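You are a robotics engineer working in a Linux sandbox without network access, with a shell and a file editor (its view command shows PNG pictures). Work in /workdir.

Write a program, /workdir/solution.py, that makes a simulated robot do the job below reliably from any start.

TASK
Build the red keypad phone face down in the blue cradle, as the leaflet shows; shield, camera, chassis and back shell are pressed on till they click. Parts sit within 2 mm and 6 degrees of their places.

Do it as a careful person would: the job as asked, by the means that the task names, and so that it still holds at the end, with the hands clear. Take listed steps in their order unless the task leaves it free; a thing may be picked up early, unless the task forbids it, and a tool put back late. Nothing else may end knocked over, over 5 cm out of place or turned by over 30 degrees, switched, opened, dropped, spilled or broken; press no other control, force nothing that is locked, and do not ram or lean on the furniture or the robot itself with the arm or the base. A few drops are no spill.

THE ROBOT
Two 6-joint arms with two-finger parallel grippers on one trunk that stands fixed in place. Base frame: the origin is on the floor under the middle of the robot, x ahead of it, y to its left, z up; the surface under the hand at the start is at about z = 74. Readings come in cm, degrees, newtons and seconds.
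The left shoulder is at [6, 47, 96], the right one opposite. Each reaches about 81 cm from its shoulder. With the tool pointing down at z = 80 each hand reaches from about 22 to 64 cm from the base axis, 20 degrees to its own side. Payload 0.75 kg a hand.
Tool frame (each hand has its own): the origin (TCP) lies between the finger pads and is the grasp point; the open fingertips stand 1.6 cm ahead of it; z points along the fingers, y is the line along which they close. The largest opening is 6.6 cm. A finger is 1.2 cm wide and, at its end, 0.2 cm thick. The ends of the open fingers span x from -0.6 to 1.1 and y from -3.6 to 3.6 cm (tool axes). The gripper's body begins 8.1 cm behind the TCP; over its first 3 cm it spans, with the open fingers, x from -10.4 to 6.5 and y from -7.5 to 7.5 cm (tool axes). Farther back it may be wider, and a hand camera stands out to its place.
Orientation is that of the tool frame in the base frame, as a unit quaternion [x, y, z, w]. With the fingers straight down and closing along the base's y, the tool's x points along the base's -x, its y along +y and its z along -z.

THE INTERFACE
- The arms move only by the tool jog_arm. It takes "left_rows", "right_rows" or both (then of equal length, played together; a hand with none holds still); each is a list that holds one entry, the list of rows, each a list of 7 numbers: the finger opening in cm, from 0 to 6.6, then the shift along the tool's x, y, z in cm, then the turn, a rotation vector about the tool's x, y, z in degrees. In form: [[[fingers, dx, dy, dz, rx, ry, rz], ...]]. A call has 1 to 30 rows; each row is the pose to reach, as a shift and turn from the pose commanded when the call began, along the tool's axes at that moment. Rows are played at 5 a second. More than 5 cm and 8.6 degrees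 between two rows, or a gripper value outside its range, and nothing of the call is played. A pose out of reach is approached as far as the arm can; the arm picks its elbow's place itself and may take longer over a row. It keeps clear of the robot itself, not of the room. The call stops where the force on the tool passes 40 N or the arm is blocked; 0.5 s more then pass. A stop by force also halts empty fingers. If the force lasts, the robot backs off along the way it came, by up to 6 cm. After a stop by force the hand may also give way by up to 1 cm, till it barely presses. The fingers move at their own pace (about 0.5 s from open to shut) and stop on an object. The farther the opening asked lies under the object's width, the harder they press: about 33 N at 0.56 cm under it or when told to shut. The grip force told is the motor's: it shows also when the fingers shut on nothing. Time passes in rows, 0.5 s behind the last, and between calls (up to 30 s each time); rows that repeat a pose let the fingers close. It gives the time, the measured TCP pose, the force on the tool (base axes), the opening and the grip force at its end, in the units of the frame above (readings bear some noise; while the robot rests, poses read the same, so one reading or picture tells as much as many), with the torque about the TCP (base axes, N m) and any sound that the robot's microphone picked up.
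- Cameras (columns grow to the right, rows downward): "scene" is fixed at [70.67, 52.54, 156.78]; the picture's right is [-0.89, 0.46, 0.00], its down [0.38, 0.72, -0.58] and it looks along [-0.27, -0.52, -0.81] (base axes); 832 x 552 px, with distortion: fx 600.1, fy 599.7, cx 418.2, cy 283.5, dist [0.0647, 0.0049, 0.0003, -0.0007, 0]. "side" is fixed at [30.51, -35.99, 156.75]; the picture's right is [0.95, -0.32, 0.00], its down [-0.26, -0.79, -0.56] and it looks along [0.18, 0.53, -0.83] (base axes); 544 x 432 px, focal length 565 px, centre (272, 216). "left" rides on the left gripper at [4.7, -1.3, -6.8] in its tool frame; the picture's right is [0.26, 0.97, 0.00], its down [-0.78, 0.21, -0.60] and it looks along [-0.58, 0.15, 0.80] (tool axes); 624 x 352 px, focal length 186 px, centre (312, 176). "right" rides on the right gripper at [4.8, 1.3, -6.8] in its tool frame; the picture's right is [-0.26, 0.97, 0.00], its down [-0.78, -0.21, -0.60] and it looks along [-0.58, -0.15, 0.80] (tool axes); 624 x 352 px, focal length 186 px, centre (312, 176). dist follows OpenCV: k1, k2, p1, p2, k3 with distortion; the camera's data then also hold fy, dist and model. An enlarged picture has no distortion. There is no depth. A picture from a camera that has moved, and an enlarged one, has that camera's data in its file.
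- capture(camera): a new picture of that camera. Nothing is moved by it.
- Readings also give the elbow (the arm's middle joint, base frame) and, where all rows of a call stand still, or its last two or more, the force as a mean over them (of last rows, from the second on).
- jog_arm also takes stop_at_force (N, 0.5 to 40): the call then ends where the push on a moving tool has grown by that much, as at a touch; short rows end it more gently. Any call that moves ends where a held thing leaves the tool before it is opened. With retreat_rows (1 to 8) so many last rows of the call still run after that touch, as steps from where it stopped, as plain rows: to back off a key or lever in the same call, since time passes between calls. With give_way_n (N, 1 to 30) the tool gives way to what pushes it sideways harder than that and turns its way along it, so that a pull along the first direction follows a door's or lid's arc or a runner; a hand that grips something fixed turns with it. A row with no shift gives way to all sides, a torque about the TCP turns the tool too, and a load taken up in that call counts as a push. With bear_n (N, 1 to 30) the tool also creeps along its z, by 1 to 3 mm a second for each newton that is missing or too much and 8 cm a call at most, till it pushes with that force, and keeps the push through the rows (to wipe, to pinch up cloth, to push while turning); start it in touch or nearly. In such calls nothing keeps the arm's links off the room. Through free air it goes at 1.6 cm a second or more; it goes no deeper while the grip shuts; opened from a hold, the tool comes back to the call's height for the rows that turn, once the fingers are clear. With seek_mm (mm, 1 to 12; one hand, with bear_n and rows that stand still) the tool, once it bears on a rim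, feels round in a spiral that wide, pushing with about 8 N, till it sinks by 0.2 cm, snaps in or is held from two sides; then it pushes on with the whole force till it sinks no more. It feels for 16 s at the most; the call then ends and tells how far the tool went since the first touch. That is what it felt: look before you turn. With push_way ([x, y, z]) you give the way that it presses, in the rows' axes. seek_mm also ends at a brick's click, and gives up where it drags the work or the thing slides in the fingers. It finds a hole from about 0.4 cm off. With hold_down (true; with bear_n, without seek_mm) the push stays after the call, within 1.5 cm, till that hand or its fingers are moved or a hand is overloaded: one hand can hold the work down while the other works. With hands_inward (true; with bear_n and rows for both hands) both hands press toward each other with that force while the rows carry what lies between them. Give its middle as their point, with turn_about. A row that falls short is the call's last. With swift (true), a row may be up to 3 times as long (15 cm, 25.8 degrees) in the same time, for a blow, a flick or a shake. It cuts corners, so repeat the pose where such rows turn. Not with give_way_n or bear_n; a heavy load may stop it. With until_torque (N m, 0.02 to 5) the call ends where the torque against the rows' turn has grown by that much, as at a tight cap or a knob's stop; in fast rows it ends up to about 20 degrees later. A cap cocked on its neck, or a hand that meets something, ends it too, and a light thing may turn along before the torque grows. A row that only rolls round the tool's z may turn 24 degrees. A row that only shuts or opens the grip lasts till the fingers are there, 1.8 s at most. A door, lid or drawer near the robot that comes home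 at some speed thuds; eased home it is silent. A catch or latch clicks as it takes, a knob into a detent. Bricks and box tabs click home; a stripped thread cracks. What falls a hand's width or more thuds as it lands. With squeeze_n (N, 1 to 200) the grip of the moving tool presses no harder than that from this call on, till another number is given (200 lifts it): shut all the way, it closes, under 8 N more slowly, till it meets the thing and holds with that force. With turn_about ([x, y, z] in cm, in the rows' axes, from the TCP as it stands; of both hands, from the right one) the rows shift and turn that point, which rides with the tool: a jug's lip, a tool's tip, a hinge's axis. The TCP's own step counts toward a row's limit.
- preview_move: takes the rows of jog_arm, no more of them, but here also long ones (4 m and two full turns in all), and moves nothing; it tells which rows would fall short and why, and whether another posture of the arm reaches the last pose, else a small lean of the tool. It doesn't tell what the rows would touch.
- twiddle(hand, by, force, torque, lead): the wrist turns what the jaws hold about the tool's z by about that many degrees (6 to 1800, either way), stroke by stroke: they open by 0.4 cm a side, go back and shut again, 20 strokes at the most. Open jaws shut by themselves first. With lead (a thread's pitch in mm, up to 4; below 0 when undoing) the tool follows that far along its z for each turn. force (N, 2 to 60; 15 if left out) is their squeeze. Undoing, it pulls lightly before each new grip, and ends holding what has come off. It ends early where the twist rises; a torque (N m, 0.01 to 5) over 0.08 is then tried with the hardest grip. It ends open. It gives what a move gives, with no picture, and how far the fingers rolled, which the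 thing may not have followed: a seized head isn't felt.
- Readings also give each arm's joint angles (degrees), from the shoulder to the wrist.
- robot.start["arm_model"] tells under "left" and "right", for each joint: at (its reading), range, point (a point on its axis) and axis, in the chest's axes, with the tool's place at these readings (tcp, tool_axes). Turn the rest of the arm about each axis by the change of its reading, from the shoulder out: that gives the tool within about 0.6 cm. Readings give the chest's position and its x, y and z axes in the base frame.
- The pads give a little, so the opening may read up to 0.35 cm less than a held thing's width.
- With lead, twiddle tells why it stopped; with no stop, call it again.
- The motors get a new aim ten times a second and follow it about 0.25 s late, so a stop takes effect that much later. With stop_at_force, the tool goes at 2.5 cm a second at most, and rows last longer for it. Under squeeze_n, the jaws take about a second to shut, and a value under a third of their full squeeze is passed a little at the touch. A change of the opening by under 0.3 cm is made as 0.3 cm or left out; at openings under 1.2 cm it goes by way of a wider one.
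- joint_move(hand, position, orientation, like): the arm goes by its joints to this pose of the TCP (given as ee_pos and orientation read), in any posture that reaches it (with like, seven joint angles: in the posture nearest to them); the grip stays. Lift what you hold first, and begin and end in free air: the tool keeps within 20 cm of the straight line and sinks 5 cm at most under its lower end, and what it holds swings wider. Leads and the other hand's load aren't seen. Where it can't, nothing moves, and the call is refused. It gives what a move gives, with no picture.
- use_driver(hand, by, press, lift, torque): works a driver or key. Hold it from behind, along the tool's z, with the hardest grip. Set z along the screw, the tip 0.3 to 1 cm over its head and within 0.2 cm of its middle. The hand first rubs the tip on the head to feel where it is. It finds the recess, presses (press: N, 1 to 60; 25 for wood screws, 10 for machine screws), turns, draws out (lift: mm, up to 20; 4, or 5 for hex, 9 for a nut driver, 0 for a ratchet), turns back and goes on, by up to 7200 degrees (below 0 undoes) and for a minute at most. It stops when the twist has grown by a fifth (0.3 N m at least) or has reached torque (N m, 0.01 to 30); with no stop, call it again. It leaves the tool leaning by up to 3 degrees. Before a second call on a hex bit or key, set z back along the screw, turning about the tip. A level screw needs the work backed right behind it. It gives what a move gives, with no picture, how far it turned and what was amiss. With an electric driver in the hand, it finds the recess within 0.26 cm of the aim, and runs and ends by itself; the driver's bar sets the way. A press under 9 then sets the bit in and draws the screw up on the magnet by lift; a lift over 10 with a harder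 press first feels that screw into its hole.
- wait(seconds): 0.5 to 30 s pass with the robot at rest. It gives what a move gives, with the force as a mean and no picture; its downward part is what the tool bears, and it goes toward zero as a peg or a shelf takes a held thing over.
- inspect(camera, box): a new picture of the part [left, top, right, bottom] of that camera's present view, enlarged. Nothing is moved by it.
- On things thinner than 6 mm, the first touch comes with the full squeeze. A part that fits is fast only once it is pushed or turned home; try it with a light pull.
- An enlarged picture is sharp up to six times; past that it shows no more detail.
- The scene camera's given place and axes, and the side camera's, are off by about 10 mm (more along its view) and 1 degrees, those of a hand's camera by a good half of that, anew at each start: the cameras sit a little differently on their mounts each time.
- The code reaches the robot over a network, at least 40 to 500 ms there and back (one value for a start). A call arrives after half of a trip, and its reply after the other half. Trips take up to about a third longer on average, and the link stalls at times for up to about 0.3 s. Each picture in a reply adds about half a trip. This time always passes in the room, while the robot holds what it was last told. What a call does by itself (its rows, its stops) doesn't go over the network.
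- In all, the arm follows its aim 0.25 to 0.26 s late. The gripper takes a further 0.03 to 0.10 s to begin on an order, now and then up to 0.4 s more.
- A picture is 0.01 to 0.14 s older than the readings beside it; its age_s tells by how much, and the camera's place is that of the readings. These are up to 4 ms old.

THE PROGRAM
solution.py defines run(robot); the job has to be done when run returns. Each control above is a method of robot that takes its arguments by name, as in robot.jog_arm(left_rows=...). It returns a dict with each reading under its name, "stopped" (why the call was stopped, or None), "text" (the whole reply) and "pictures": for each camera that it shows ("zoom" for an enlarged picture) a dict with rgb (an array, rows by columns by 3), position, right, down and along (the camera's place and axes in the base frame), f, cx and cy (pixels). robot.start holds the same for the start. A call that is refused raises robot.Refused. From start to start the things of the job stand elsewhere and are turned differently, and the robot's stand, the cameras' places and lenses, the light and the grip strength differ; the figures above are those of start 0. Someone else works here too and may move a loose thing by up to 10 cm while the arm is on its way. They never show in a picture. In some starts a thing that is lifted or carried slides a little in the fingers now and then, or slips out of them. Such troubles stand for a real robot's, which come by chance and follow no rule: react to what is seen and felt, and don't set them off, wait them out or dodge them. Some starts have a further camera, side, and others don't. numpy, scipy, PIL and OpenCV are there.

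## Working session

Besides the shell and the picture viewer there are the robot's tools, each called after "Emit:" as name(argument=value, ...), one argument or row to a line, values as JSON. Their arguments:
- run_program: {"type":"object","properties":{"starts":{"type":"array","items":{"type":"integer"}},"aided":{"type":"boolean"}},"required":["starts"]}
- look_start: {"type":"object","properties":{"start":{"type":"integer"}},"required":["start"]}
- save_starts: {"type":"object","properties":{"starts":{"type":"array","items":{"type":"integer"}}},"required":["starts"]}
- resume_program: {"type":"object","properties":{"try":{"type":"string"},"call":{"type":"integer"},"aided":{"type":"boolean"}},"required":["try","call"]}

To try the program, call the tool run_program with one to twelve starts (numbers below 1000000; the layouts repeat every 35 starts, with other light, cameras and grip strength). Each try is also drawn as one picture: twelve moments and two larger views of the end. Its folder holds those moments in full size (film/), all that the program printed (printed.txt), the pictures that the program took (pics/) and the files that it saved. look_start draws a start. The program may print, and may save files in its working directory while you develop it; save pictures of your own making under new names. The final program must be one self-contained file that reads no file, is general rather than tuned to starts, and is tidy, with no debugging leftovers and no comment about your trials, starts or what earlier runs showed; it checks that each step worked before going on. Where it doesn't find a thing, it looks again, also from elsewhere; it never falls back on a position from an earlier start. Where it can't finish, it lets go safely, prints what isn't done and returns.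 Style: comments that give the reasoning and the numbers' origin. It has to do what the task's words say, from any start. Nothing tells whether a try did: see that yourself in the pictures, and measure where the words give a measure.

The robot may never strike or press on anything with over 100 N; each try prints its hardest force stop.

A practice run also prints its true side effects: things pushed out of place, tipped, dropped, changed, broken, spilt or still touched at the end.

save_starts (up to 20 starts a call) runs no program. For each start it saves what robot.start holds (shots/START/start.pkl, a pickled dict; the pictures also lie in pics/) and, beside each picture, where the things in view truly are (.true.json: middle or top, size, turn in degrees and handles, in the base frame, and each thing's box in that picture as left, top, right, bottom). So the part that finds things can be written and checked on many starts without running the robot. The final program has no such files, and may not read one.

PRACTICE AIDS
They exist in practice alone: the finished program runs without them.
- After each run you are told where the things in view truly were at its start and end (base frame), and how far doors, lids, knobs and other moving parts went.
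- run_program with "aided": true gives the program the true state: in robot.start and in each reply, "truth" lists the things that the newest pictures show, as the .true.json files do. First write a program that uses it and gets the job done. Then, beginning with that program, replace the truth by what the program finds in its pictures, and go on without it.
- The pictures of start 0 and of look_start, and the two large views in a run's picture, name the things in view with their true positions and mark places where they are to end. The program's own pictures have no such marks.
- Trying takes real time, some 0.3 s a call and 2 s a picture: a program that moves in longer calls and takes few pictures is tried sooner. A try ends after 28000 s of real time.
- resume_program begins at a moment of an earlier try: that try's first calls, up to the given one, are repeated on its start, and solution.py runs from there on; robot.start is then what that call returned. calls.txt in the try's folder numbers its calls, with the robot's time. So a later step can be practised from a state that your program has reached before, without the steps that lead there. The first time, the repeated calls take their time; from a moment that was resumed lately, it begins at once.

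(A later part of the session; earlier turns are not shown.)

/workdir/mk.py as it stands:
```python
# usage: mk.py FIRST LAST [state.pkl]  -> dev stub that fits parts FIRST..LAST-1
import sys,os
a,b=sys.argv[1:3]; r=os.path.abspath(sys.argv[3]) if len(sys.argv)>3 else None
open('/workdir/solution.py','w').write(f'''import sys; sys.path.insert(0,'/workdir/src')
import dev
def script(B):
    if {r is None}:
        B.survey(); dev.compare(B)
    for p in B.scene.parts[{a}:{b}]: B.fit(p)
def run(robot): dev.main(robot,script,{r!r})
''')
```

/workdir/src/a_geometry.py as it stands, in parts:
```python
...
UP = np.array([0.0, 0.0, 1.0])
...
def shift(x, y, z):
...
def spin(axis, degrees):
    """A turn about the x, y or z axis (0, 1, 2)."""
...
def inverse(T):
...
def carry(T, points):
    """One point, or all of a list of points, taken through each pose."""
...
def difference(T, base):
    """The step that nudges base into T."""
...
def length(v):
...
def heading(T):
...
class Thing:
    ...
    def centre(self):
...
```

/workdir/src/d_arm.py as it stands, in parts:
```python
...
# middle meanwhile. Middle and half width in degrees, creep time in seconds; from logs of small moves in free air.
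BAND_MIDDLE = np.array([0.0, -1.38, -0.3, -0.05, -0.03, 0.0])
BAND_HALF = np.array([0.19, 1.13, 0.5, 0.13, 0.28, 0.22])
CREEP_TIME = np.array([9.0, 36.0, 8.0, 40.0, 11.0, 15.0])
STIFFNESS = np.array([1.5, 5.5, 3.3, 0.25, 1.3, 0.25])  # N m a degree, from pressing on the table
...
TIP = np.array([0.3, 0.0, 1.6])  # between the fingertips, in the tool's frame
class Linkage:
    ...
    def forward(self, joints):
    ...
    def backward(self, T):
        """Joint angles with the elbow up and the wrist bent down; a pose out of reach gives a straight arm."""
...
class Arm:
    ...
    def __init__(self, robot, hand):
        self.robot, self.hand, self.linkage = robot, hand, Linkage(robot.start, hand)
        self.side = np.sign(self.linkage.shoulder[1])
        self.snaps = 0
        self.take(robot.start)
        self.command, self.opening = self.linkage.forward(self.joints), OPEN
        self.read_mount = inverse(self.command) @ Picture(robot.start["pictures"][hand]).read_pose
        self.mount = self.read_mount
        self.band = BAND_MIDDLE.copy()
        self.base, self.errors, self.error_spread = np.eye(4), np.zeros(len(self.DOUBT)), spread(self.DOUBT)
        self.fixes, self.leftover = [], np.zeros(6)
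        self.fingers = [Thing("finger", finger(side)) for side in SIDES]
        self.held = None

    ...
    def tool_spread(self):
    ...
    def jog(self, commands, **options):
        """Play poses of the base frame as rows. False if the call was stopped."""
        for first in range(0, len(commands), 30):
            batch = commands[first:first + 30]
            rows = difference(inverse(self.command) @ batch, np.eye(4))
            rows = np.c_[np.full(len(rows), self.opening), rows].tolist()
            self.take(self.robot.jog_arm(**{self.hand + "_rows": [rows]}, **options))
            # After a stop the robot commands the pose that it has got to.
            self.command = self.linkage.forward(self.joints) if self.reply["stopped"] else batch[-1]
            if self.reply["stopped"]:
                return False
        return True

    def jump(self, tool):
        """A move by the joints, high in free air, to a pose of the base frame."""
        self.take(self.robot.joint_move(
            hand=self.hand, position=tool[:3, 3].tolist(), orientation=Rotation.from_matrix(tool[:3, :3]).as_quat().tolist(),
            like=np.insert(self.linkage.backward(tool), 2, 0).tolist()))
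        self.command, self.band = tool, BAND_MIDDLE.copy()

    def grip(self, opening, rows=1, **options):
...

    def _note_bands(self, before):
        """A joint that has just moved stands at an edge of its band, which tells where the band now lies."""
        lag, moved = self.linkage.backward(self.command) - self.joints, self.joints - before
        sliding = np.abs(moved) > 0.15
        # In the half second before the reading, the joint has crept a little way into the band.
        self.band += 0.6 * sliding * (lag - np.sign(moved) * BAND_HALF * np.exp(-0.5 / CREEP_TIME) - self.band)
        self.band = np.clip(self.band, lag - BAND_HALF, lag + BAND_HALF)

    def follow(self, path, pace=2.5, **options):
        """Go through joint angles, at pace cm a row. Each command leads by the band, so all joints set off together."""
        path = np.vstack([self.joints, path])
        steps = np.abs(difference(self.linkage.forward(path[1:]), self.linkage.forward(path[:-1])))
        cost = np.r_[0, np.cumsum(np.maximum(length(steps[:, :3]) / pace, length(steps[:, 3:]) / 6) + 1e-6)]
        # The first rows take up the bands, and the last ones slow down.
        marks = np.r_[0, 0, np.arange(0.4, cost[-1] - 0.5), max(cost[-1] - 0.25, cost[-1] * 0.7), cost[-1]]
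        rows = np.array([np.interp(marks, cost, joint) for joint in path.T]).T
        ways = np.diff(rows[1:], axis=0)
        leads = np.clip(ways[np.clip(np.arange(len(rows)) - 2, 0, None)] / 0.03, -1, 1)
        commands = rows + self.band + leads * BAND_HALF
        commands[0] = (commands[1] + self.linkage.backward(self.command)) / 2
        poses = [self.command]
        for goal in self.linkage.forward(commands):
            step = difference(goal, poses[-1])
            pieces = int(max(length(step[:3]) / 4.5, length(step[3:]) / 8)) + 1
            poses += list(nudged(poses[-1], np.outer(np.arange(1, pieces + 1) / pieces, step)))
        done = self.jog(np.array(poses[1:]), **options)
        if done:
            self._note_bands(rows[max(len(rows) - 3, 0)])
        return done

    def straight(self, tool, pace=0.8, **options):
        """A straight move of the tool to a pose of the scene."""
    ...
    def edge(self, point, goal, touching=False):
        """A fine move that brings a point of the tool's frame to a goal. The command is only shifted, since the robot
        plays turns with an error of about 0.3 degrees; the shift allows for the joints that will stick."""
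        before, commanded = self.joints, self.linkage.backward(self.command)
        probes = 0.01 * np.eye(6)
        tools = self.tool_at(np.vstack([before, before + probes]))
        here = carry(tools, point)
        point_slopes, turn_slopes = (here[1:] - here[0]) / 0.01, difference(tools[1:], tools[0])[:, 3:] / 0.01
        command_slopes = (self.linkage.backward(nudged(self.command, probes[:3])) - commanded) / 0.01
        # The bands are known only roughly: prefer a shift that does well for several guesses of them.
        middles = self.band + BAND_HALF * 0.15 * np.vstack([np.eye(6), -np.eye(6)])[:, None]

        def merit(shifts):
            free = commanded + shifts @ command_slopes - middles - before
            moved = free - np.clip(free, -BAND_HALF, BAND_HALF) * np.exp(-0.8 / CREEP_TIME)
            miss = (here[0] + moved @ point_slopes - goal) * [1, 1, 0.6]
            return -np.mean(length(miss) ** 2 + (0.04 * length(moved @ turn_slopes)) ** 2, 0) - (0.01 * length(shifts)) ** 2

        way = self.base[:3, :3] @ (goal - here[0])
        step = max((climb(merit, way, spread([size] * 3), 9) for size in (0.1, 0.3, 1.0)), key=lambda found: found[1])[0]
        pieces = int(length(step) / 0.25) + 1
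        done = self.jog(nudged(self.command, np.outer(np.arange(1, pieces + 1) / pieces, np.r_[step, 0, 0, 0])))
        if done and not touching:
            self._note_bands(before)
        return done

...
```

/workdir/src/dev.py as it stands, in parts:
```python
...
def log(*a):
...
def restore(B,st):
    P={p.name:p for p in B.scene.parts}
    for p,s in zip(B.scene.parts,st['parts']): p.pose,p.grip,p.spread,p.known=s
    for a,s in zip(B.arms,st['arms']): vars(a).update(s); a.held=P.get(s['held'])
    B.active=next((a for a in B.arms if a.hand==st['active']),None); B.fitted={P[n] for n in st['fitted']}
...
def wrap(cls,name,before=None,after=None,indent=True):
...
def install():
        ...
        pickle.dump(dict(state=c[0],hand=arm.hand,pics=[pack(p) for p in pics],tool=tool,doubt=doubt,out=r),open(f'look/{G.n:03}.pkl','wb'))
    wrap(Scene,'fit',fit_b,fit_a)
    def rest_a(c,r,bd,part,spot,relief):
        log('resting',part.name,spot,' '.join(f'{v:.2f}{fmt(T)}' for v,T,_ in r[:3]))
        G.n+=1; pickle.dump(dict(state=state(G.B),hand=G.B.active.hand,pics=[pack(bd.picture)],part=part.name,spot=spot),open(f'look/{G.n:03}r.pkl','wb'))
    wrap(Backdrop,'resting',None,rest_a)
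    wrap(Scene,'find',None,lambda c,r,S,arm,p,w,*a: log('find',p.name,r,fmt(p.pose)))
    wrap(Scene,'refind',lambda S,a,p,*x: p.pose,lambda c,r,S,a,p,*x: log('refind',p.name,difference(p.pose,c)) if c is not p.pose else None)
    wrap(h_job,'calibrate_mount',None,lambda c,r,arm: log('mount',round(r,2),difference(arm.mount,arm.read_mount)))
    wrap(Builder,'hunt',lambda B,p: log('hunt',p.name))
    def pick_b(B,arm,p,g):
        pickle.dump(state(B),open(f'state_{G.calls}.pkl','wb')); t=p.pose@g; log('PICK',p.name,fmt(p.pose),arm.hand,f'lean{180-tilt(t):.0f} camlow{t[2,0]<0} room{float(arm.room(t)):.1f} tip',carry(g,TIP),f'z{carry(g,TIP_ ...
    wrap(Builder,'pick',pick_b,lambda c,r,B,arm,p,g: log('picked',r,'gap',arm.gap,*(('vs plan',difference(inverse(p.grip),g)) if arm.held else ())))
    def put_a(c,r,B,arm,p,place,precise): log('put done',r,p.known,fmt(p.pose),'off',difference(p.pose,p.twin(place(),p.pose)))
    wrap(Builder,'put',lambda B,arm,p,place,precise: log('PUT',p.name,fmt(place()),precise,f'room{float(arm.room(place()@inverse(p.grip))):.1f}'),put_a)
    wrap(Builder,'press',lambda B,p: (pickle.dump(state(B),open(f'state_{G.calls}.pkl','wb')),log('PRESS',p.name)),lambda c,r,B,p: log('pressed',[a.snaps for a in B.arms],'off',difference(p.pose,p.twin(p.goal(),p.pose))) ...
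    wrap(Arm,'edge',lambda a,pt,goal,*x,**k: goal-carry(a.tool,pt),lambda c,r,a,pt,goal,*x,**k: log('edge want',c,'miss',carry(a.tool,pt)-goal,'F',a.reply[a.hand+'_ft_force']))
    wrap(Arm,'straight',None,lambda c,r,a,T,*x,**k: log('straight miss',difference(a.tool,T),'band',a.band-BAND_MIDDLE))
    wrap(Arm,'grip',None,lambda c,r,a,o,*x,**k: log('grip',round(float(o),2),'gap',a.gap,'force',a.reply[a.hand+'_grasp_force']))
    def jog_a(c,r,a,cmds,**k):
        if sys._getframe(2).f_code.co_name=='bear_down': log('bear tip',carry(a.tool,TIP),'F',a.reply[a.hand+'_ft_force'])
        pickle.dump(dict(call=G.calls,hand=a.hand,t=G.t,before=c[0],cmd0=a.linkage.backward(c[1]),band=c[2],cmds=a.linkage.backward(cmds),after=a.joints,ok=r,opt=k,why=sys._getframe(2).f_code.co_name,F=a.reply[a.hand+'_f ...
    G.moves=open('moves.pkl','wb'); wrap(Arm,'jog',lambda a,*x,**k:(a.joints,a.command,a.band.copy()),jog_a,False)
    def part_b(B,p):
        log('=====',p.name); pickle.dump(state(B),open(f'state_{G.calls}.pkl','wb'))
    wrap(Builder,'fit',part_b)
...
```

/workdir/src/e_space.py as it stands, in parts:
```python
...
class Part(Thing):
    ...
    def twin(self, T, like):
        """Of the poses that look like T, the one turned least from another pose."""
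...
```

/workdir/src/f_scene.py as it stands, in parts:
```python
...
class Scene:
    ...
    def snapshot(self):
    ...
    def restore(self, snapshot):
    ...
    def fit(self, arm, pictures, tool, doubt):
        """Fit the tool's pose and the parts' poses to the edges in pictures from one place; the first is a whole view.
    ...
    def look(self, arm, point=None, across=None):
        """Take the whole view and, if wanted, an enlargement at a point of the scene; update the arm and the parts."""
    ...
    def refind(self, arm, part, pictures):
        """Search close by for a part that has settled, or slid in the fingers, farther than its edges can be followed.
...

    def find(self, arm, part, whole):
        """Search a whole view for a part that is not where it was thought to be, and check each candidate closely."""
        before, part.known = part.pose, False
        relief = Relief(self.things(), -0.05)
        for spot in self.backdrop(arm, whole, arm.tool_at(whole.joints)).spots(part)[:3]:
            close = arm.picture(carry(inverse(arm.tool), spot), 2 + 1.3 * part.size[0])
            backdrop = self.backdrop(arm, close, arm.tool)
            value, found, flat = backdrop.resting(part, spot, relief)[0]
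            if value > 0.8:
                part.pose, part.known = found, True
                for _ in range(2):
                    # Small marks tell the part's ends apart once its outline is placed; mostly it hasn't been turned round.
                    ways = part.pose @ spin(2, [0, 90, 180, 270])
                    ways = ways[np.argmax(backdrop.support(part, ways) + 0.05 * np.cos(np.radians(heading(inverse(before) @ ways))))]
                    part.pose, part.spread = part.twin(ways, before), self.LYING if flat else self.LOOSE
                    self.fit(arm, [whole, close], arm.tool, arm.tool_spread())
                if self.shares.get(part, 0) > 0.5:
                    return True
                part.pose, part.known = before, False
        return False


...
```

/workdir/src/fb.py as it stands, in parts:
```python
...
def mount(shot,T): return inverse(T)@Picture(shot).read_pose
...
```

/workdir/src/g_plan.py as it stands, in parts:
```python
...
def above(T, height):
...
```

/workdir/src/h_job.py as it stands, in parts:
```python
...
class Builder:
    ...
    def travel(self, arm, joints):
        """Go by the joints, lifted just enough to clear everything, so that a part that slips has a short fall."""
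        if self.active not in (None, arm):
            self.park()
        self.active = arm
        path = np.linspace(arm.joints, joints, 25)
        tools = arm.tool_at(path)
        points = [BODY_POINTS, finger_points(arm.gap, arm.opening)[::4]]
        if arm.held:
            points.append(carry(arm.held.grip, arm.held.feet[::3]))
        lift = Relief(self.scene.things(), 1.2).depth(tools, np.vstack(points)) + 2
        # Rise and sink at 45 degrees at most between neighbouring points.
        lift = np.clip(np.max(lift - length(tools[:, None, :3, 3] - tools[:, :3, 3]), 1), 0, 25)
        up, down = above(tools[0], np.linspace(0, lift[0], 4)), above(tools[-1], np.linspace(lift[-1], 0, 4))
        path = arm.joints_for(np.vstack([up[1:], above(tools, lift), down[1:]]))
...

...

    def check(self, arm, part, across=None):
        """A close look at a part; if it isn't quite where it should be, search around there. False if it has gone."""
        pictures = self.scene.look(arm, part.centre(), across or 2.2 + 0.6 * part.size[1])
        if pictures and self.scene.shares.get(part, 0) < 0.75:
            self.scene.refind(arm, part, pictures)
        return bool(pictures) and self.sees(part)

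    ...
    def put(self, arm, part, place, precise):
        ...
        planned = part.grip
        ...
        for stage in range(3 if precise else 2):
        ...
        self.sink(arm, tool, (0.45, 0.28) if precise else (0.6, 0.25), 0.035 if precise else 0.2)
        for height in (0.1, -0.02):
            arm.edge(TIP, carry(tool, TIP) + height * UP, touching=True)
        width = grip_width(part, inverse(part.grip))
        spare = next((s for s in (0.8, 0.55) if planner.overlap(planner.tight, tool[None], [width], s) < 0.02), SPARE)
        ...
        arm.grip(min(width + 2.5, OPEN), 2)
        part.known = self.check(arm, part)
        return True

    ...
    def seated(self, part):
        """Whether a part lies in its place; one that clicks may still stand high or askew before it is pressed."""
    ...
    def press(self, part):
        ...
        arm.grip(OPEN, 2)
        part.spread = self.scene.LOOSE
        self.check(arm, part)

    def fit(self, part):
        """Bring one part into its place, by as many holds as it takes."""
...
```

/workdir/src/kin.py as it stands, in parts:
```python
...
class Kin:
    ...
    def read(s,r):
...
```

```bash
cd /workdir && python3 - <<'EOF'
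import re
p='src/d_arm.py'; s=open(p).read()
s=s.replace('''BAND_MIDDLE = np.array([0.0, -1.38, -0.3, -0.05, -0.03, 0.0])
BAND_HALF = np.array([0.19, 1.13, 0.5, 0.13, 0.28, 0.22])
''','''BAND_MIDDLE = np.array([0.0, -1.36, -0.24, 0.0, -0.05, 0.08])
BAND_HALF = np.array([0.21, 1.12, 0.45, 0.12, 0.2, 0.26])
''')
s=s.replace('''        self.band = BAND_MIDDLE.copy()
        self.base,''','''        self.band_offset, self.adrift = np.zeros(6), False
        self.base,''')
s=s.replace('''            # After a stop the robot commands the pose that it has got to.
            self.command = self.linkage.forward(self.joints) if self.reply["stopped"] else batch[-1]
            if self.reply["stopped"]:
                return False
''','''            self.command = batch[-1]
            if self.reply["stopped"]:
                # The robot now commands about the pose that it had got to; only a move by the joints makes it certain.
                self.command, self.adrift = self.linkage.forward(self.joints + self.band(self.joints)[0]), True
                return False
''')
s=s.replace('''        self.command, self.band = tool, BAND_MIDDLE.copy()
''','''        self.command, self.band_offset, self.adrift = tool, np.zeros(6), False
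''')
s=s.replace('''    def _note_bands(self, before):
        """A joint that has just moved stands at an edge of its band, which tells where the band now lies."""
        lag, moved = self.linkage.backward(self.command) - self.joints, self.joints - before
        sliding = np.abs(moved) > 0.15
        # In the half second before the reading, the joint has crept a little way into the band.
        self.band += 0.6 * sliding * (lag - np.sign(moved) * BAND_HALF * np.exp(-0.5 / CREEP_TIME) - self.band)
        self.band = np.clip(self.band, lag - BAND_HALF, lag + BAND_HALF)
''','''    def band(self, joints):
        """Middles and half widths of the friction bands. The shoulder's sinks and widens as the arm reaches out."""
        lever = np.sin(np.radians(joints[..., 1] + self.linkage.crank)) + np.sin(np.radians(joints[..., 1] + joints[..., 2]))
        load = (lever - 1.6)[..., None] * np.eye(6)[1]
        return BAND_MIDDLE + self.band_offset - 0.9 * load, BAND_HALF + 0.5 * load

    def _note_bands(self, before):
        """A joint that has just moved stands at an edge of its band, which tells where the band now lies. One reading
        counts little, as the robot plays each pose with a random error of a few tenths of a degree."""
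        lag, moved = self.linkage.backward(self.command) - self.joints, self.joints - before
        middle, half = self.band(self.joints)
        # In the half second before the reading, the joint has crept a little way into the band.
        surprise = (np.abs(moved) > 0.15) * (lag - np.sign(moved) * half * np.exp(-0.5 / CREEP_TIME) - middle)
        self.band_offset = 0.96 * self.band_offset + (0.6 if self.adrift else 0.2) * surprise
''')
s=s.replace('''        commands = rows + self.band + leads * BAND_HALF
''','''        middles, halves = self.band(rows)
        commands = rows + middles + leads * halves
''')
s=s.replace('''        middles = self.band + BAND_HALF * 0.15 * np.vstack([np.eye(6), -np.eye(6)])[:, None]
''','''        middle, half = self.band(before)
        middles = middle + half * 0.15 * np.vstack([np.eye(6), -np.eye(6)])[:, None]
''')
s=s.replace("np.clip(free, -BAND_HALF, BAND_HALF) * np.exp(-0.8","np.clip(free, -half, half) * np.exp(-0.8")
open(p,'w').write(s)

p='src/dev.py'; s=open(p).read()
s=s.replace("'band',a.band-BAND_MIDDLE","'band',a.band_offset").replace("a.band.copy()","a.band_offset.copy()")
s=s.replace("vars(a).update(s); a.held","vars(a).update({k:v for k,v in s.items() if k!='band'}); a.held")
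s=s.replace('''    wrap(h_job,'calibrate_mount',''','''    wrap(Scene,'settle',lambda S,a,p,*x: (p.pose,S.shares.get(p,0)),lambda c,r,S,a,p,*x: log('settle',p.name,'was',difference(c[0],p.twin(p.goal(),c[0])),f'{c[1]:.2f}','kept' if c[0] is p.pose else f'now {S.shares.get(p,0):.2f}'))
    wrap(h_job,'calibrate_mount',''')
open(p,'w').write(s)

p='src/f_scene.py'; s=open(p).read()
s=s.replace('''    def find(self, arm, part, whole):''','''    def settle(self, arm, part, pictures):
        """Try whether a part near its place lies level at the height of that place. The dark gaps round a small part
        can make it seem larger, and so nearer and askew; the plain reading stands unless the pictures speak against it."""
        before, share, goal = self.snapshot(), self.shares.get(part, 0), part.goal()
        eye, seen = carry(inverse(goal) @ arm.tool, arm.mount[:3, 3]), inverse(goal) @ part.pose
        top = carry(seen, part.high * UP)
        top = eye + (top - eye) * (part.high[2] - eye[2]) / (top[2] - eye[2])
        part.pose, part.spread = goal @ shift(top[0], top[1], 0) @ spin(2, heading(seen)), self.LYING
        self.fit(arm, pictures, arm.tool, arm.tool_spread())
        if self.shares.get(part, 0) < max(share - 0.08, 0.45):
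            self.restore(before)

    def find(self, arm, part, whole):''')
open(p,'w').write(s)

p='src/h_job.py'; s=open(p).read()
s=s.replace('''        self.active = arm
        path = np.linspace''','''        self.active = arm
        if arm.adrift:
            arm.straight(above(arm.tool, 2))
            arm.jump(above(arm.command, 1))
        path = np.linspace''')
s=s.replace('''    def check(self, arm, part, across=None):
        """A close look at a part; if it isn't quite where it should be, search around there. False if it has gone."""
        pictures = self.scene.look(arm, part.centre(), across or 2.2 + 0.6 * part.size[1])
        if pictures and self.scene.shares.get(part, 0) < 0.75:
            self.scene.refind(arm, part, pictures)
        return''','''    def check(self, arm, part, across=None, placed=False):
        """A close look at a part; if it isn't quite where it should be, search around there. False if it has gone."""
        pictures = self.scene.look(arm, part.centre(), across or 2.2 + 0.6 * part.size[1])
        if pictures and self.scene.shares.get(part, 0) < 0.75:
            self.scene.refind(arm, part, pictures)
        if pictures and placed:
            self.scene.settle(arm, part, pictures)
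        return''')
s=s.replace('''        for height in (0.1, -0.02):
            arm.edge(TIP, carry(tool, TIP) + height * UP, touching=True)
''','''        for height in (0.1, -0.02, -0.02, -0.04):
            arm.edge(TIP, carry(tool, TIP) + height * UP, touching=True)
            miss = carry(arm.tool, TIP) - carry(tool, TIP)
            if miss[2] < 0.06 and length(miss[:2]) < (0.1 if precise else 0.5):
                break
''')
s=s.replace('''        part.known = self.check(arm, part)
        return True''','''        # A part that isn't plainly in its place is sought afresh, from another side.
        part.known = precise and self.check(arm, part, placed=True) and self.seated(part)
        return True''')
s=s.replace('''        part.spread = self.scene.LOOSE
        self.check(arm, part)

''','''        part.spread = self.scene.LOOSE
        self.check(arm, part, placed=True)

''')
open(p,'w').write(s)
EOF
python3 mk.py 0 14
```

```text
(no output)
```

Emit:
run_program(
  starts=[35,2,4,10,11,23],
)

```text
start 35: the program ran to its end; ended at 519 s after 466 calls; force stops 0; side effects: kp shield is still touched; picture: runs/026_start35/film.png
truly, at the start (base frame, cm): front housing middle [53.0, 22.0, 75.6], turned -90.0 degrees; display module middle [40.3, 38.5, 75.3], turned -90.0 degrees; rubber keypad middle [40.5, 22.0, 75.4], turned -90.0 degrees; earpiece capsule middle [44.2, 27.1, 74.6], turned -84.0 degrees; blue microphone middle [39.7, -5.8, 74.6], turned -101.0 degrees; green main board middle [53.0, 2.0, 75.3], turned -90.0 degrees; brass buzzer motor middle [44.9, 3.8, 74.6], turned -85.0 degrees; round loudspeaker middle [49.7, 37.2, 74.7], turned -84.0 degrees; white torch lamp middle [39.9, 31.4, 74.7], turned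 -92.0 degrees; yellow battery middle [40.3, -12.4, 75.4], turned -86.0 degrees; processor shield middle [40.5, -1.3, 75.3], turned -90.0 degrees; camera module middle [54.1, -15.1, 74.9], turned -112.0 degrees; grey chassis middle [53.0, 31.0, 75.7], turned -90.0 degrees; red back shell middle [53.0, -7.0, 75.5], turned -90.0 degrees; stage clip middle [40.3, -26.0, 75.8], turned -90.0 degrees; microscope column middle [57.0, -24.8, 83.3], turned -90.0 degrees
truly, at the end (base frame, cm): front housing middle [46.5, 12.0, 75.9], turned -90.0 degrees; display module middle [48.5, 12.0, 75.8], turned -90.0 degrees; rubber keypad middle [43.6, 12.0, 75.7], turned -90.0 degrees; blue microphone middle [40.8, 12.0, 75.8], turned -91.0 degrees; green main board middle [46.5, 12.0, 76.2], turned -90.0 degrees; brass buzzer motor middle [44.9, 3.8, 74.6], turned -85.0 degrees; round loudspeaker middle [49.7, 37.2, 74.7], turned -84.0 degrees; white torch lamp middle [39.9, 31.4, 74.7], turned -92.0 degrees; yellow battery middle [40.3, -12.4, 75.4], turned -86.0 degrees; processor shield middle [40.4, -1.3, 76.5], turned -90.0 degrees; camera module middle [54.1, -15.1, 74.9], turned -112.0 degrees; grey chassis middle [53.0, 31.0, 75.7], turned -90.0 degrees; red back shell middle [53.0, -7.0, 75.5], turned -90.0 degrees; stage clip middle [40.3, -26.0, 75.8], turned -90.0 degrees; microscope column middle [57.0, -24.8, 83.3], turned -90.0 degrees; stage clip middle [40.3, -31.5, 75.8], turned -90.0 degrees
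survey: ok
    self.deliver(arm, part, bearable + 3)
    ~~~~~~~~~~~~^^^^^^^^^^^^^^^^^^^^^^^^^
  File "/workdir/src/h_job.py", line 228, in deliver
    raise Trouble(f"the {part.name} can't be put down as it is held")
a_geometry.Trouble: the shield can't be put down as it is held

calls 466 t 519 real 794 cpu 63 stops [236] fitted 6

start 2: the program ran to its end; ended at 1122 s after 845 calls; force stops 0; side effects: none; picture: runs/026_start2/film.png
truly, at the start (base frame, cm): front housing middle [53.0, 22.0, 75.6], turned -90.0 degrees; display module middle [40.5, 38.8, 75.3], turned -90.0 degrees; rubber keypad middle [40.5, 22.0, 75.4], turned -90.0 degrees; earpiece capsule middle [43.7, 27.0, 74.6], turned -116.0 degrees; blue microphone middle [41.8, -5.3, 74.6], turned -108.0 degrees; green main board middle [53.0, 2.0, 75.3], turned -90.0 degrees; brass buzzer motor middle [40.2, 5.0, 74.6], turned -89.0 degrees; round loudspeaker middle [54.8, 38.8, 74.7], turned -76.0 degrees; white torch lamp middle [42.1, 30.5, 74.7], turned -111.0 degrees; yellow battery middle [42.2, -12.1, 75.4], turned -86.0 degrees; processor shield middle [44.8, -0.8, 74.6], turned -89.0 degrees; camera module middle [50.4, -12.9, 74.9], turned -98.0 degrees; grey chassis middle [53.0, 31.0, 75.7], turned -90.0 degrees; red back shell middle [53.0, -7.0, 75.5], turned -90.0 degrees; stage clip middle [40.3, -26.0, 75.8], turned -90.0 degrees; microscope column middle [57.0, -24.8, 83.3], turned -90.0 degrees
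truly, at the end (base frame, cm): front housing middle [46.5, 12.0, 75.9], turned -90.0 degrees; rubber keypad middle [43.6, 11.9, 75.7], turned -89.0 degrees; green main board middle [46.6, 12.0, 76.2], turned -90.0 degrees; round loudspeaker middle [42.2, 12.0, 77.0], turned -178.0 degrees; white torch lamp middle [51.3, 13.6, 77.0], turned 133.0 degrees; yellow battery middle [47.1, 11.9, 77.1], turned -92.0 degrees; processor shield middle [43.8, 11.9, 76.3], turned -89.0 degrees; camera module middle [51.4, 12.0, 76.6], turned -89.0 degrees; grey chassis middle [46.5, 12.0, 76.3], turned -90.0 degrees; red back shell middle [53.0, -7.0, 75.5], turned -90.0 degrees; stage plate middle [40.5, -40.0, 74.9], turned -90.0 degrees; teal back cover middle [43.8, 65.5, 76.3], turned -90.0 degrees; smartphone frame middle [43.8, 65.5, 76.0], turned -90.0 degrees; stage clip middle [40.3, -31.5, 75.8], turned -90.0 degrees; stage clip middle [40.3, -26.0, 75.8], turned -90.0 degrees; height spacer middle [49.2, -42.2, 76.5], turned -90.0 degrees
survey: ok
    try: r=f(*a,**k)
           ~^^^^^^^^
  File "/workdir/src/h_job.py", line 83, in hunt
    raise Trouble(f"the {part.name} is nowhere to be seen")
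a_geometry.Trouble: the battery is nowhere to be seen

calls 845 t 1122 real 1577 cpu 124 stops [] fitted 12

start 4: the program ran to its end; ended at 1355 s after 1101 calls; force stops 0; side effects: none; picture: runs/026_start4/film.png
truly, at the start (base frame, cm): front housing middle [53.0, 22.0, 75.6], turned -90.0 degrees; display module middle [40.5, 38.8, 75.3], turned -90.0 degrees; rubber keypad middle [40.5, 22.0, 75.4], turned -90.0 degrees; earpiece capsule middle [44.5, 34.2, 74.6], turned -94.0 degrees; blue microphone middle [46.8, -12.2, 74.6], turned -100.0 degrees; green main board middle [52.8, 1.9, 75.3], turned -90.0 degrees; brass buzzer motor middle [41.6, 5.0, 74.6], turned -87.0 degrees; round loudspeaker middle [56.4, 38.8, 74.7], turned -72.0 degrees; white torch lamp middle [40.9, 31.7, 74.7], turned -97.0 degrees; yellow battery middle [40.5, -12.2, 75.4], turned -90.0 degrees; processor shield middle [43.3, -0.4, 74.6], turned -113.0 degrees; camera module middle [51.9, -12.3, 74.9], turned -71.0 degrees; grey chassis middle [53.0, 31.0, 75.7], turned -90.0 degrees; red back shell middle [53.0, -7.0, 75.5], turned -90.0 degrees; stage clip middle [40.3, -26.0, 75.8], turned -90.0 degrees; microscope column middle [57.0, -24.8, 83.3], turned -90.0 degrees
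truly, at the end (base frame, cm): front housing middle [46.5, 12.0, 75.9], turned -90.0 degrees; display module middle [48.4, 12.1, 75.8], turned -90.0 degrees; rubber keypad middle [43.5, 12.1, 75.7], turned -90.0 degrees; earpiece capsule middle [51.7, 12.0, 75.8], turned -90.0 degrees; blue microphone middle [40.8, 12.1, 75.8], turned -90.0 degrees; green main board middle [46.4, 12.1, 76.2], turned -90.0 degrees; brass buzzer motor middle [41.7, 10.8, 76.3], turned 95.0 degrees; round loudspeaker middle [42.1, 12.1, 77.0], turned -172.0 degrees; white torch lamp middle [51.1, 13.6, 77.0], turned 39.0 degrees; yellow battery middle [46.8, 12.1, 77.0], turned -90.0 degrees; processor shield middle [43.6, 12.0, 76.3], turned -90.0 degrees; camera module middle [51.2, 12.1, 76.6], turned -92.0 degrees; grey chassis middle [46.5, 12.0, 76.3], turned -90.0 degrees; red back shell middle [46.5, 12.0, 77.1], turned -90.0 degrees; keypad phone leaflet middle [71.0, 14.8, 87.3], turned -91.0 degrees; stage plate middle [40.5, -40.0, 74.9], turned -90.0 degrees
survey: ok
calls 1101 t 1355 real 1899 cpu 143 stops [224, 569] fitted 14

start 10: the program ran to its end; ended at 1366 s after 960 calls; force stops 1, the hardest at 40 N; side effects: none; picture: runs/026_start10/film.png
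truly, at the start (base frame, cm): front housing middle [53.0, 17.0, 75.6], turned -90.0 degrees; display module middle [40.8, 34.2, 75.3], turned -89.0 degrees; rubber keypad middle [40.5, 17.0, 75.4], turned -90.0 degrees; earpiece capsule middle [39.3, 27.1, 74.6], turned -97.0 degrees; blue microphone middle [44.1, -9.4, 74.6], turned -79.0 degrees; green main board middle [53.0, -3.0, 75.3], turned -90.0 degrees; brass buzzer motor middle [44.3, -6.4, 74.6], turned -99.0 degrees; round loudspeaker middle [50.7, 32.2, 74.7], turned -115.0 degrees; white torch lamp middle [44.2, 22.9, 74.7], turned -90.0 degrees; yellow battery middle [41.8, -17.4, 75.4], turned -85.0 degrees; processor shield middle [40.5, -6.3, 75.3], turned -90.0 degrees; camera module middle [47.6, -19.1, 74.9], turned -97.0 degrees; grey chassis middle [53.0, 26.0, 75.7], turned -90.0 degrees; red back shell middle [52.9, -12.0, 75.5], turned -90.0 degrees; stage clip middle [40.3, -31.0, 75.8], turned -90.0 degrees; microscope column middle [57.0, -29.8, 83.3], turned -90.0 degrees
truly, at the end (base frame, cm): front housing middle [46.5, 7.0, 75.9], turned -90.0 degrees; display module middle [48.5, 7.1, 75.8], turned -90.0 degrees; rubber keypad middle [43.6, 7.1, 75.7], turned -90.0 degrees; earpiece capsule middle [51.8, 7.1, 75.8], turned -90.0 degrees; blue microphone middle [40.9, 7.1, 75.8], turned -90.0 degrees; green main board middle [46.5, 7.1, 76.2], turned -90.0 degrees; brass buzzer motor middle [41.8, 5.8, 76.3], turned -40.0 degrees; yellow battery middle [46.9, 7.0, 77.0], turned -89.0 degrees; processor shield middle [43.7, 7.1, 76.3], turned -90.0 degrees; camera module middle [51.3, 7.1, 76.6], turned -91.0 degrees; grey chassis middle [46.5, 7.0, 76.3], turned -90.0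 degrees; red back shell middle [46.5, 7.0, 77.1], turned -90.0 degrees; keypad phone leaflet middle [74.3, 2.1, 87.3], turned -96.0 degrees; stage clip middle [40.3, -36.5, 75.8], turned -90.0 degrees; stage plate middle [40.5, -45.0, 74.9], turned -90.0 degrees; height spacer middle [49.2, -47.2, 76.5], turned -90.0 degrees
survey: ok
calls 960 t 1365 real 1885 cpu 112 stops [435] fitted 14

start 11: the program ran to its end; ended at 1122 s after 730 calls; force stops 0; side effects: none; picture: runs/026_start11/film.png
truly, at the start (base frame, cm): front housing middle [53.0, 17.0, 75.6], turned -90.0 degrees; display module middle [40.5, 33.8, 75.3], turned -90.0 degrees; rubber keypad middle [40.5, 17.0, 75.4], turned -90.0 degrees; earpiece capsule middle [44.5, 21.8, 74.6], turned -100.0 degrees; blue microphone middle [38.7, -12.4, 74.6], turned -90.0 degrees; green main board middle [53.0, -3.0, 75.3], turned -90.0 degrees; brass buzzer motor middle [39.9, -0.1, 74.6], turned -86.0 degrees; round loudspeaker middle [54.5, 32.7, 74.7], turned -75.0 degrees; white torch lamp middle [43.7, 28.0, 74.7], turned -72.0 degrees; yellow battery middle [40.5, -17.2, 75.4], turned -90.0 degrees; processor shield middle [44.3, -2.5, 74.6], turned -87.0 degrees; camera module middle [43.4, -10.4, 74.9], turned -96.0 degrees; grey chassis middle [53.0, 26.0, 75.7], turned -90.0 degrees; red back shell middle [53.0, -12.0, 75.5], turned -90.0 degrees; stage clip middle [40.3, -31.0, 75.8], turned -90.0 degrees; microscope column middle [57.0, -29.8, 83.3], turned -90.0 degrees
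truly, at the end (base frame, cm): front housing middle [46.5, 7.0, 75.9], turned -90.0 degrees; display module middle [48.5, 7.0, 75.8], turned -90.0 degrees; rubber keypad middle [43.6, 7.0, 75.7], turned -90.0 degrees; earpiece capsule middle [51.8, 7.0, 75.8], turned -91.0 degrees; blue microphone middle [40.9, 7.1, 75.8], turned -91.0 degrees; green main board middle [46.6, 7.0, 76.2], turned -90.0 degrees; brass buzzer motor middle [41.9, 5.7, 76.3], turned -150.0 degrees; round loudspeaker middle [42.2, 7.0, 77.0], turned 77.0 degrees; white torch lamp middle [51.2, 8.6, 77.0], turned 8.0 degrees; yellow battery middle [46.9, 7.0, 77.0], turned -90.0 degrees; processor shield middle [43.8, 7.0, 76.3], turned -90.0 degrees; camera module middle [51.4, 7.0, 76.6], turned -91.0 degrees; grey chassis middle [46.5, 7.0, 76.3], turned -90.0 degrees; red back shell middle [46.5, 7.0, 77.1], turned -90.0 degrees; keypad phone leaflet middle [71.1, 4.2, 87.3], turned -89.0 degrees; stage clip middle [40.3, -36.5, 75.8], turned -90.0 degrees
survey: ok
calls 730 t 1120 real 1549 cpu 85 stops [] fitted 14

start 23: the program ran to its end; ended at 667 s after 496 calls; force stops 0; side effects: none; picture: runs/026_start23/film.png
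truly, at the start (base frame, cm): front housing middle [53.0, 17.0, 75.6], turned -90.0 degrees; display module middle [40.5, 33.8, 75.3], turned -90.0 degrees; rubber keypad middle [40.5, 17.0, 75.4], turned -90.0 degrees; earpiece capsule middle [44.6, 21.5, 74.6], turned -88.0 degrees; blue microphone middle [38.9, -12.2, 74.6], turned -99.0 degrees; green main board middle [53.0, -3.0, 75.3], turned -90.0 degrees; brass buzzer motor middle [43.8, -1.0, 74.6], turned -81.0 degrees; round loudspeaker middle [56.7, 32.9, 74.7], turned -116.0 degrees; white torch lamp middle [42.1, 27.0, 74.7], turned -72.0 degrees; yellow battery middle [41.9, -16.9, 75.4], turned -91.0 degrees; processor shield middle [44.2, -5.7, 74.6], turned -84.0 degrees; camera module middle [57.2, -18.8, 74.9], turned -120.0 degrees; grey chassis middle [53.0, 26.0, 75.7], turned -90.0 degrees; red back shell middle [53.0, -12.0, 75.5], turned -90.0 degrees; stage clip middle [40.3, -31.0, 75.8], turned -90.0 degrees; microscope column middle [57.0, -29.8, 83.3], turned -90.0 degrees
truly, at the end (base frame, cm): front housing middle [46.5, 7.0, 75.9], turned -90.0 degrees; display module middle [48.5, 7.0, 75.8], turned -90.0 degrees; rubber keypad middle [43.6, 7.0, 75.7], turned -90.0 degrees; earpiece capsule middle [51.8, 7.0, 75.8], turned -89.0 degrees; blue microphone middle [40.8, 6.9, 75.8], turned -85.0 degrees; green main board middle [52.0, 0.1, 74.9], turned -91.0 degrees; brass buzzer motor middle [43.8, -1.0, 74.6], turned -81.0 degrees; round loudspeaker middle [56.7, 32.9, 74.7], turned -116.0 degrees; white torch lamp middle [42.1, 27.0, 74.7], turned -72.0 degrees; yellow battery middle [41.9, -16.9, 75.4], turned -91.0 degrees; processor shield middle [44.2, -5.7, 74.6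], turned -84.0 degrees; camera module middle [57.2, -18.8, 74.9], turned -120.0 degrees; grey chassis middle [53.0, 26.0, 75.7], turned -90.0 degrees; red back shell middle [53.0, -12.0, 75.5], turned -90.0 degrees; keypad phone leaflet middle [72.5, -4.0, 87.3], turned -94.0 degrees; stage clip middle [40.3, -36.5, 75.8], turned -90.0 degrees
survey: ok
    arm, grasp = Planner(self.scene, part).first_hold(self.arms, shunned, bearable)
                 ~~~~~~~~~~~~~~~~~~~~~~~~~~~~~~~~~~~~^^^^^^^^^^^^^^^^^^^^^^^^^^^^^^
  File "/workdir/src/g_plan.py", line 190, in first_hold
    raise Trouble(f"no hand can take hold of the {part.name} where it lies")
a_geometry.Trouble: no hand can take hold of the board where it lies

calls 496 t 666 real 947 cpu 77 stops [475] fitted 5
```

View /workdir/runs/026_start11/film.png

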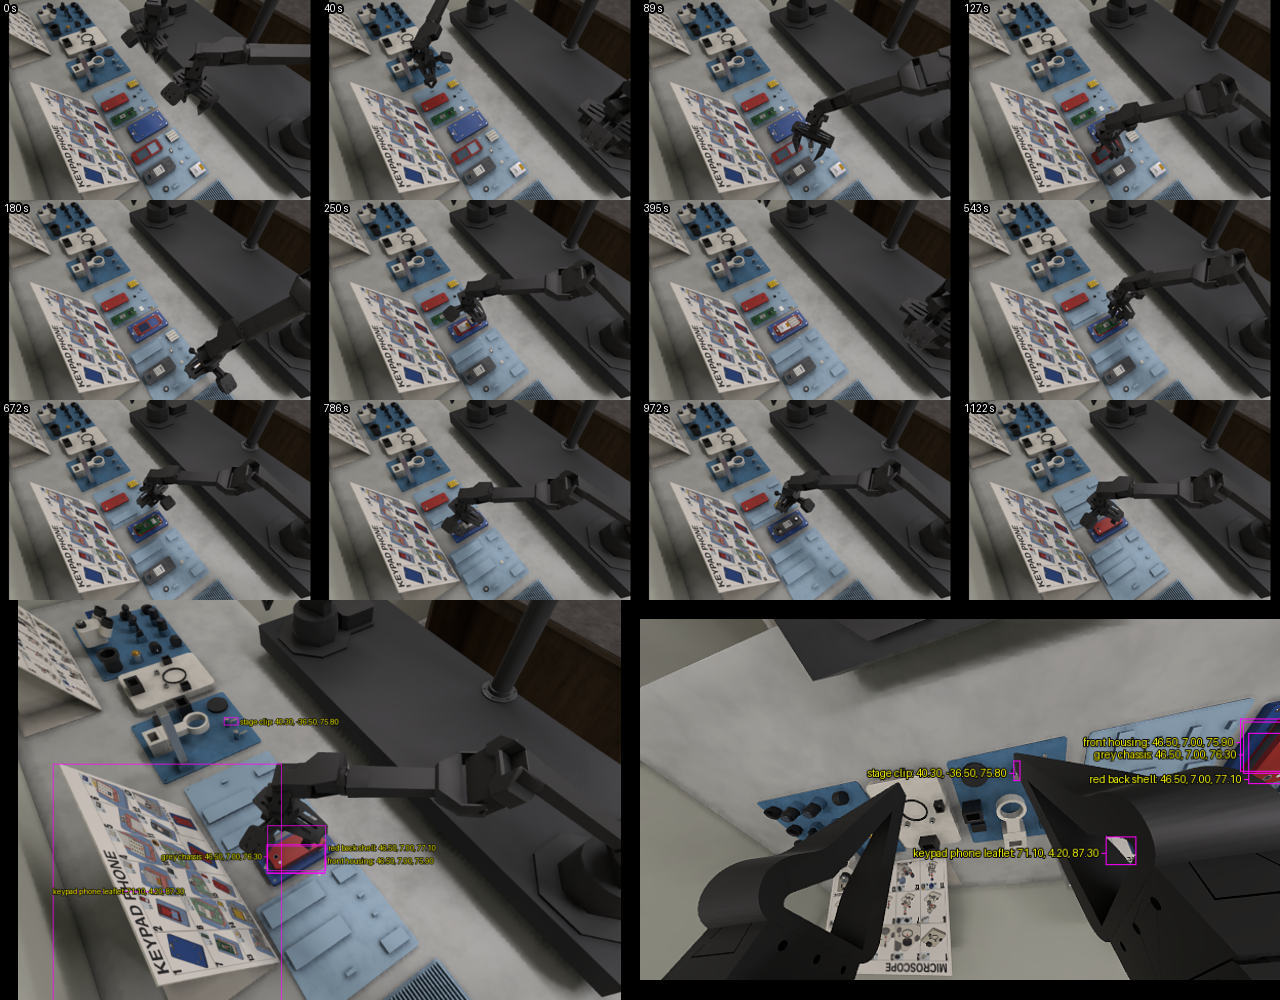

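```bash
cd /workdir
cat > lg.sh <<'EOF'
#!/bin/bash
# lg.sh RUN [from-pattern] : short log
f=$(ls -d /workdir/runs/$1)/log.txt
if [ -n "$2" ]; then sed -n "/===== $2/,\$p" $f; else sed -n "/===== housing/,\$p" $f; fi | grep -v -E "edge want|straight miss|fit#|grip [0-9]|resting|bear tip" | cut -c1-${3:-170}
EOF
chmod +x lg.sh; ./lg.sh 026_start11 | grep -v -E "settle|picked True"
```

```text
[75 114] ===== housing
[75 114]  PICK housing (6.52 10.01 1.10 h-0.1 t0.6) left lean6 camlowFalse room19.4 tip [ 0.07 -0.    0.13] z0.07 w5.40
[89 134]  PUT housing (0.00 0.00 1.40 h0.0 t0.0) True room15.4
[109 162]  put done True True (0.03 -0.03 1.41 h-0.1 t0.0) off [ 0.03 -0.03  0.01 -0.01 -0.03 -0.1 ]
[109 162] ===== display
[109 162]  PICK display (-6.01 26.84 1.10 h-0.0 t0.1) left lean2 camlowFalse room20.3 tip [-0.   -0.04  0.21] z0.19 w5.00
[125 192]  PUT display (2.03 -0.04 1.54 h-0.1 t0.0) True room10.5
[149 224]  put done True True (2.03 -0.04 1.56 h-0.0 t0.4) off [-0.02 -0.02 -0.   -0.3   0.06  0.02]
[149 224] ===== keypad
[149 224]  PICK keypad (-6.01 10.01 1.10 h-0.0 t0.2) left lean2 camlowFalse room31.8 tip [-0.04  0.    0.36] z0.34 w4.40
[164 246]  PUT keypad (-2.88 -0.04 1.42 h-0.0 t0.1) True room17.3
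[184 270]  put done True True (-2.87 0.04 1.44 h0.2 t0.3) off [ 0.    0.03 -0.01 -0.05  0.2   0.24]
[184 270] ===== earpiece
[184 270]  PICK earpiece (-1.99 14.89 0.42 h-9.6 t0.2) left lean10 camlowFalse room17.7 tip [-0.02  0.    0.27] z0.18 w1.80
[199 294]  PUT earpiece (5.33 0.02 1.63 h-0.0 t5.1) True room12.5
[220 322]  put done True True (5.35 0.03 1.56 h-0.2 t0.1) off [-0.    0.   -0.08  5.02 -0.15 -0.16]
[220 322] ===== microphone
[220 322]  PICK microphone (-7.89 -19.36 0.40 h0.0 t0.1) right lean22 camlowFalse room18.1 tip [ 0.34 -0.    0.36] z0.17 w1.20
[236 354]  PUT microphone (-5.52 0.03 1.60 h-0.0 t4.9) True room4.5
[261 386]  put done True True (-5.56 -0.10 1.58 h0.9 t0.2) off [ 0.   -0.13 -0.03 -0.07  5.01  0.82]
[261 386] ===== board
[261 386]  PICK board (6.51 -10.00 1.11 h0.0 t0.2) left lean30 camlowFalse room1.9 tip [-3.5   0.   -0.01] z-0.25 w4.70
[283 428]  PUT board (0.05 0.03 2.04 h-0.0 t0.1) True room23.1
[310 464]  put done True True (0.00 0.04 2.04 h-0.2 t0.4) off [-0.04  0.   -0.    0.14  0.32 -0.1 ]
[310 464] ===== shield
[310 464]  PICK shield (-2.22 -9.53 0.39 h3.0 t0.1) left lean10 camlowFalse room6.9 tip [0.   0.39 0.17] z0.09 w1.80
[327 496]  picked False gap 3.01
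[327 496]  PICK shield (-2.22 -9.52 0.39 h2.9 t0.1) left lean14 camlowFalse room4.7 tip [-0.42  0.    0.2 ] z0.08 w2.60
[342 521]  PUT shield (-2.80 0.05 2.13 h0.3 t0.3) True room24.2
[367 553]  put done True True (-2.77 0.05 2.13 h-0.2 t0.1) off [ 0.   -0.02  0.   -0.07 -0.05 -0.  ]
[367 553]  PRESS shield
[377 575]   TEXT heard: snap
[382 581]  pressed [1, 0] off [-0.01  0.   -0.    0.04  0.19 -0.28]
[382 581] ===== camera
[382 581]  PICK camera (-3.10 -17.41 0.43 h-5.9 t0.1) left lean34 camlowFalse room2.1 tip [-0.   -0.09  0.46] z0.19 w1.20
[398 603]  PUT camera (4.81 0.04 2.16 h-0.2 t0.3) True room20.1
[417 628]   refind camera [ 0.06  0.11  0.28  5.92 -2.39  0.14]
[417 628]  put done True True (4.91 0.14 2.49 h-0.5 t7.2) off [ 0.09  0.1   0.31  6.15 -2.05 -0.21]
[417 628]  PRESS camera
[426 646]   TEXT heard: snap
[431 651]  pressed [2, 0] off [ 0.    0.02  0.    0.02 -0.07 -0.97]
[431 651] ===== buzzer
[431 651]  PICK buzzer (-6.62 -7.08 0.44 h0.3 t0.2) left lean2 camlowFalse room12.6 tip [ 0.01 -0.04  0.17] z0.15 w1.19
[446 672]  PUT buzzer (-4.74 -1.19 2.09 h-59.9 t0.3) True room18.2
[468 700]  put done True True (-4.77 -1.20 2.10 h-59.6 t0.3) off [-0.03  0.   -0.01 -0.07 -0.01 -0.  ]
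[468 700] ===== chassis
[468 700]  PICK chassis (6.51 19.01 1.09 h-0.0 t0.1) left lean14 camlowFalse room21.1 tip [ 0.09 -0.    0.26] z0.14 w5.40
[487 731]  PUT chassis (0.03 0.04 1.79 h-0.1 t0.2) True room20.2
[511 762]  put done True True (0.00 0.01 1.81 h-0.3 t0.1) off [-0.02 -0.03  0.02 -0.16 -0.2  -0.21]
[511 762]  PRESS chassis
[521 786]   TEXT heard: snap
[526 792]  pressed [3, 0] off [-0.02  0.   -0.   -0.09 -0.06 -0.17]
[526 792] ===== loudspeaker
[526 792]  PICK loudspeaker (8.02 25.78 0.40 h-0.3 t0.2) left lean10 camlowFalse room7.7 tip [-0.01  0.    0.29] z0.21 w2.02
[543 820]  PUT loudspeaker (-4.29 0.06 2.72 h159.8 t0.2) True room10.8
[562 848]  put done True True (-4.29 0.07 2.70 h158.8 t0.2) off [ 0.   -0.    0.   -0.01  0.21 -0.  ]
[562 848] ===== lamp
[562 848]  PICK lamp (-2.82 21.07 0.41 h0.2 t0.1) left lean6 camlowFalse room34.6 tip [-0.06  0.    0.24] z0.18 w1.21
[578 870]  PUT lamp (4.72 1.61 2.71 h79.6 t0.1) True room10.8
[597 895]  put done True True (4.73 1.60 2.69 h78.0 t0.2) off [-0.    0.01  0.    0.05  0.04 -0.  ]
[597 895] ===== battery
[597 895]  PICK battery (-6.02 -24.30 1.11 h-0.0 t0.1) right lean6 camlowFalse room27.0 tip [ 0.06 -0.    0.23] z0.17 w3.60
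[614 926]  PUT battery (-2.76 -11.16 0.43 h-64.9 t0.5) False room8.0
[627 947]  put done True False (-2.81 -11.20 0.47 h-64.7 t0.7) off [-0.06 -0.04  0.04 -0.44  0.39  0.18]
[627 947]  hunt battery
[630 950]   find battery True (-2.81 -11.20 0.40 h-64.7 t0.1)
[630 950]  PICK battery (-2.81 -11.20 0.40 h-64.7 t0.1) left lean14 camlowFalse room15.2 tip [-2.25  0.    0.29] z0.17 w3.60
[646 980]  PUT battery (0.41 0.03 2.69 h-0.5 t0.1) True room22.6
[668 1015]  put done True True (0.39 -0.03 2.70 h-0.5 t0.2) off [-0.04  0.01  0.   -0.09 -0.19 -0.3 ]
[668 1015] ===== shell
[668 1015]  PICK shell (6.52 -19.04 1.08 h0.0 t0.1) right lean30 camlowFalse room18.5 tip [-5.15  0.    0.41] z0.17 w5.40
[686 1050]  PUT shell (0.01 -0.04 2.69 h-0.2 t0.1) True room3.4
[711 1082]  put done True True (-0.02 -0.03 2.70 h-0.0 t0.2) off [-0.04  0.01  0.01  0.15  0.04  0.19]
[711 1082]  PRESS shell
[725 1115]   TEXT heard: snap
[730 1120]  pressed [4, 0] off [-0.    0.08 -0.   -0.05 -0.05 -0.25]
```

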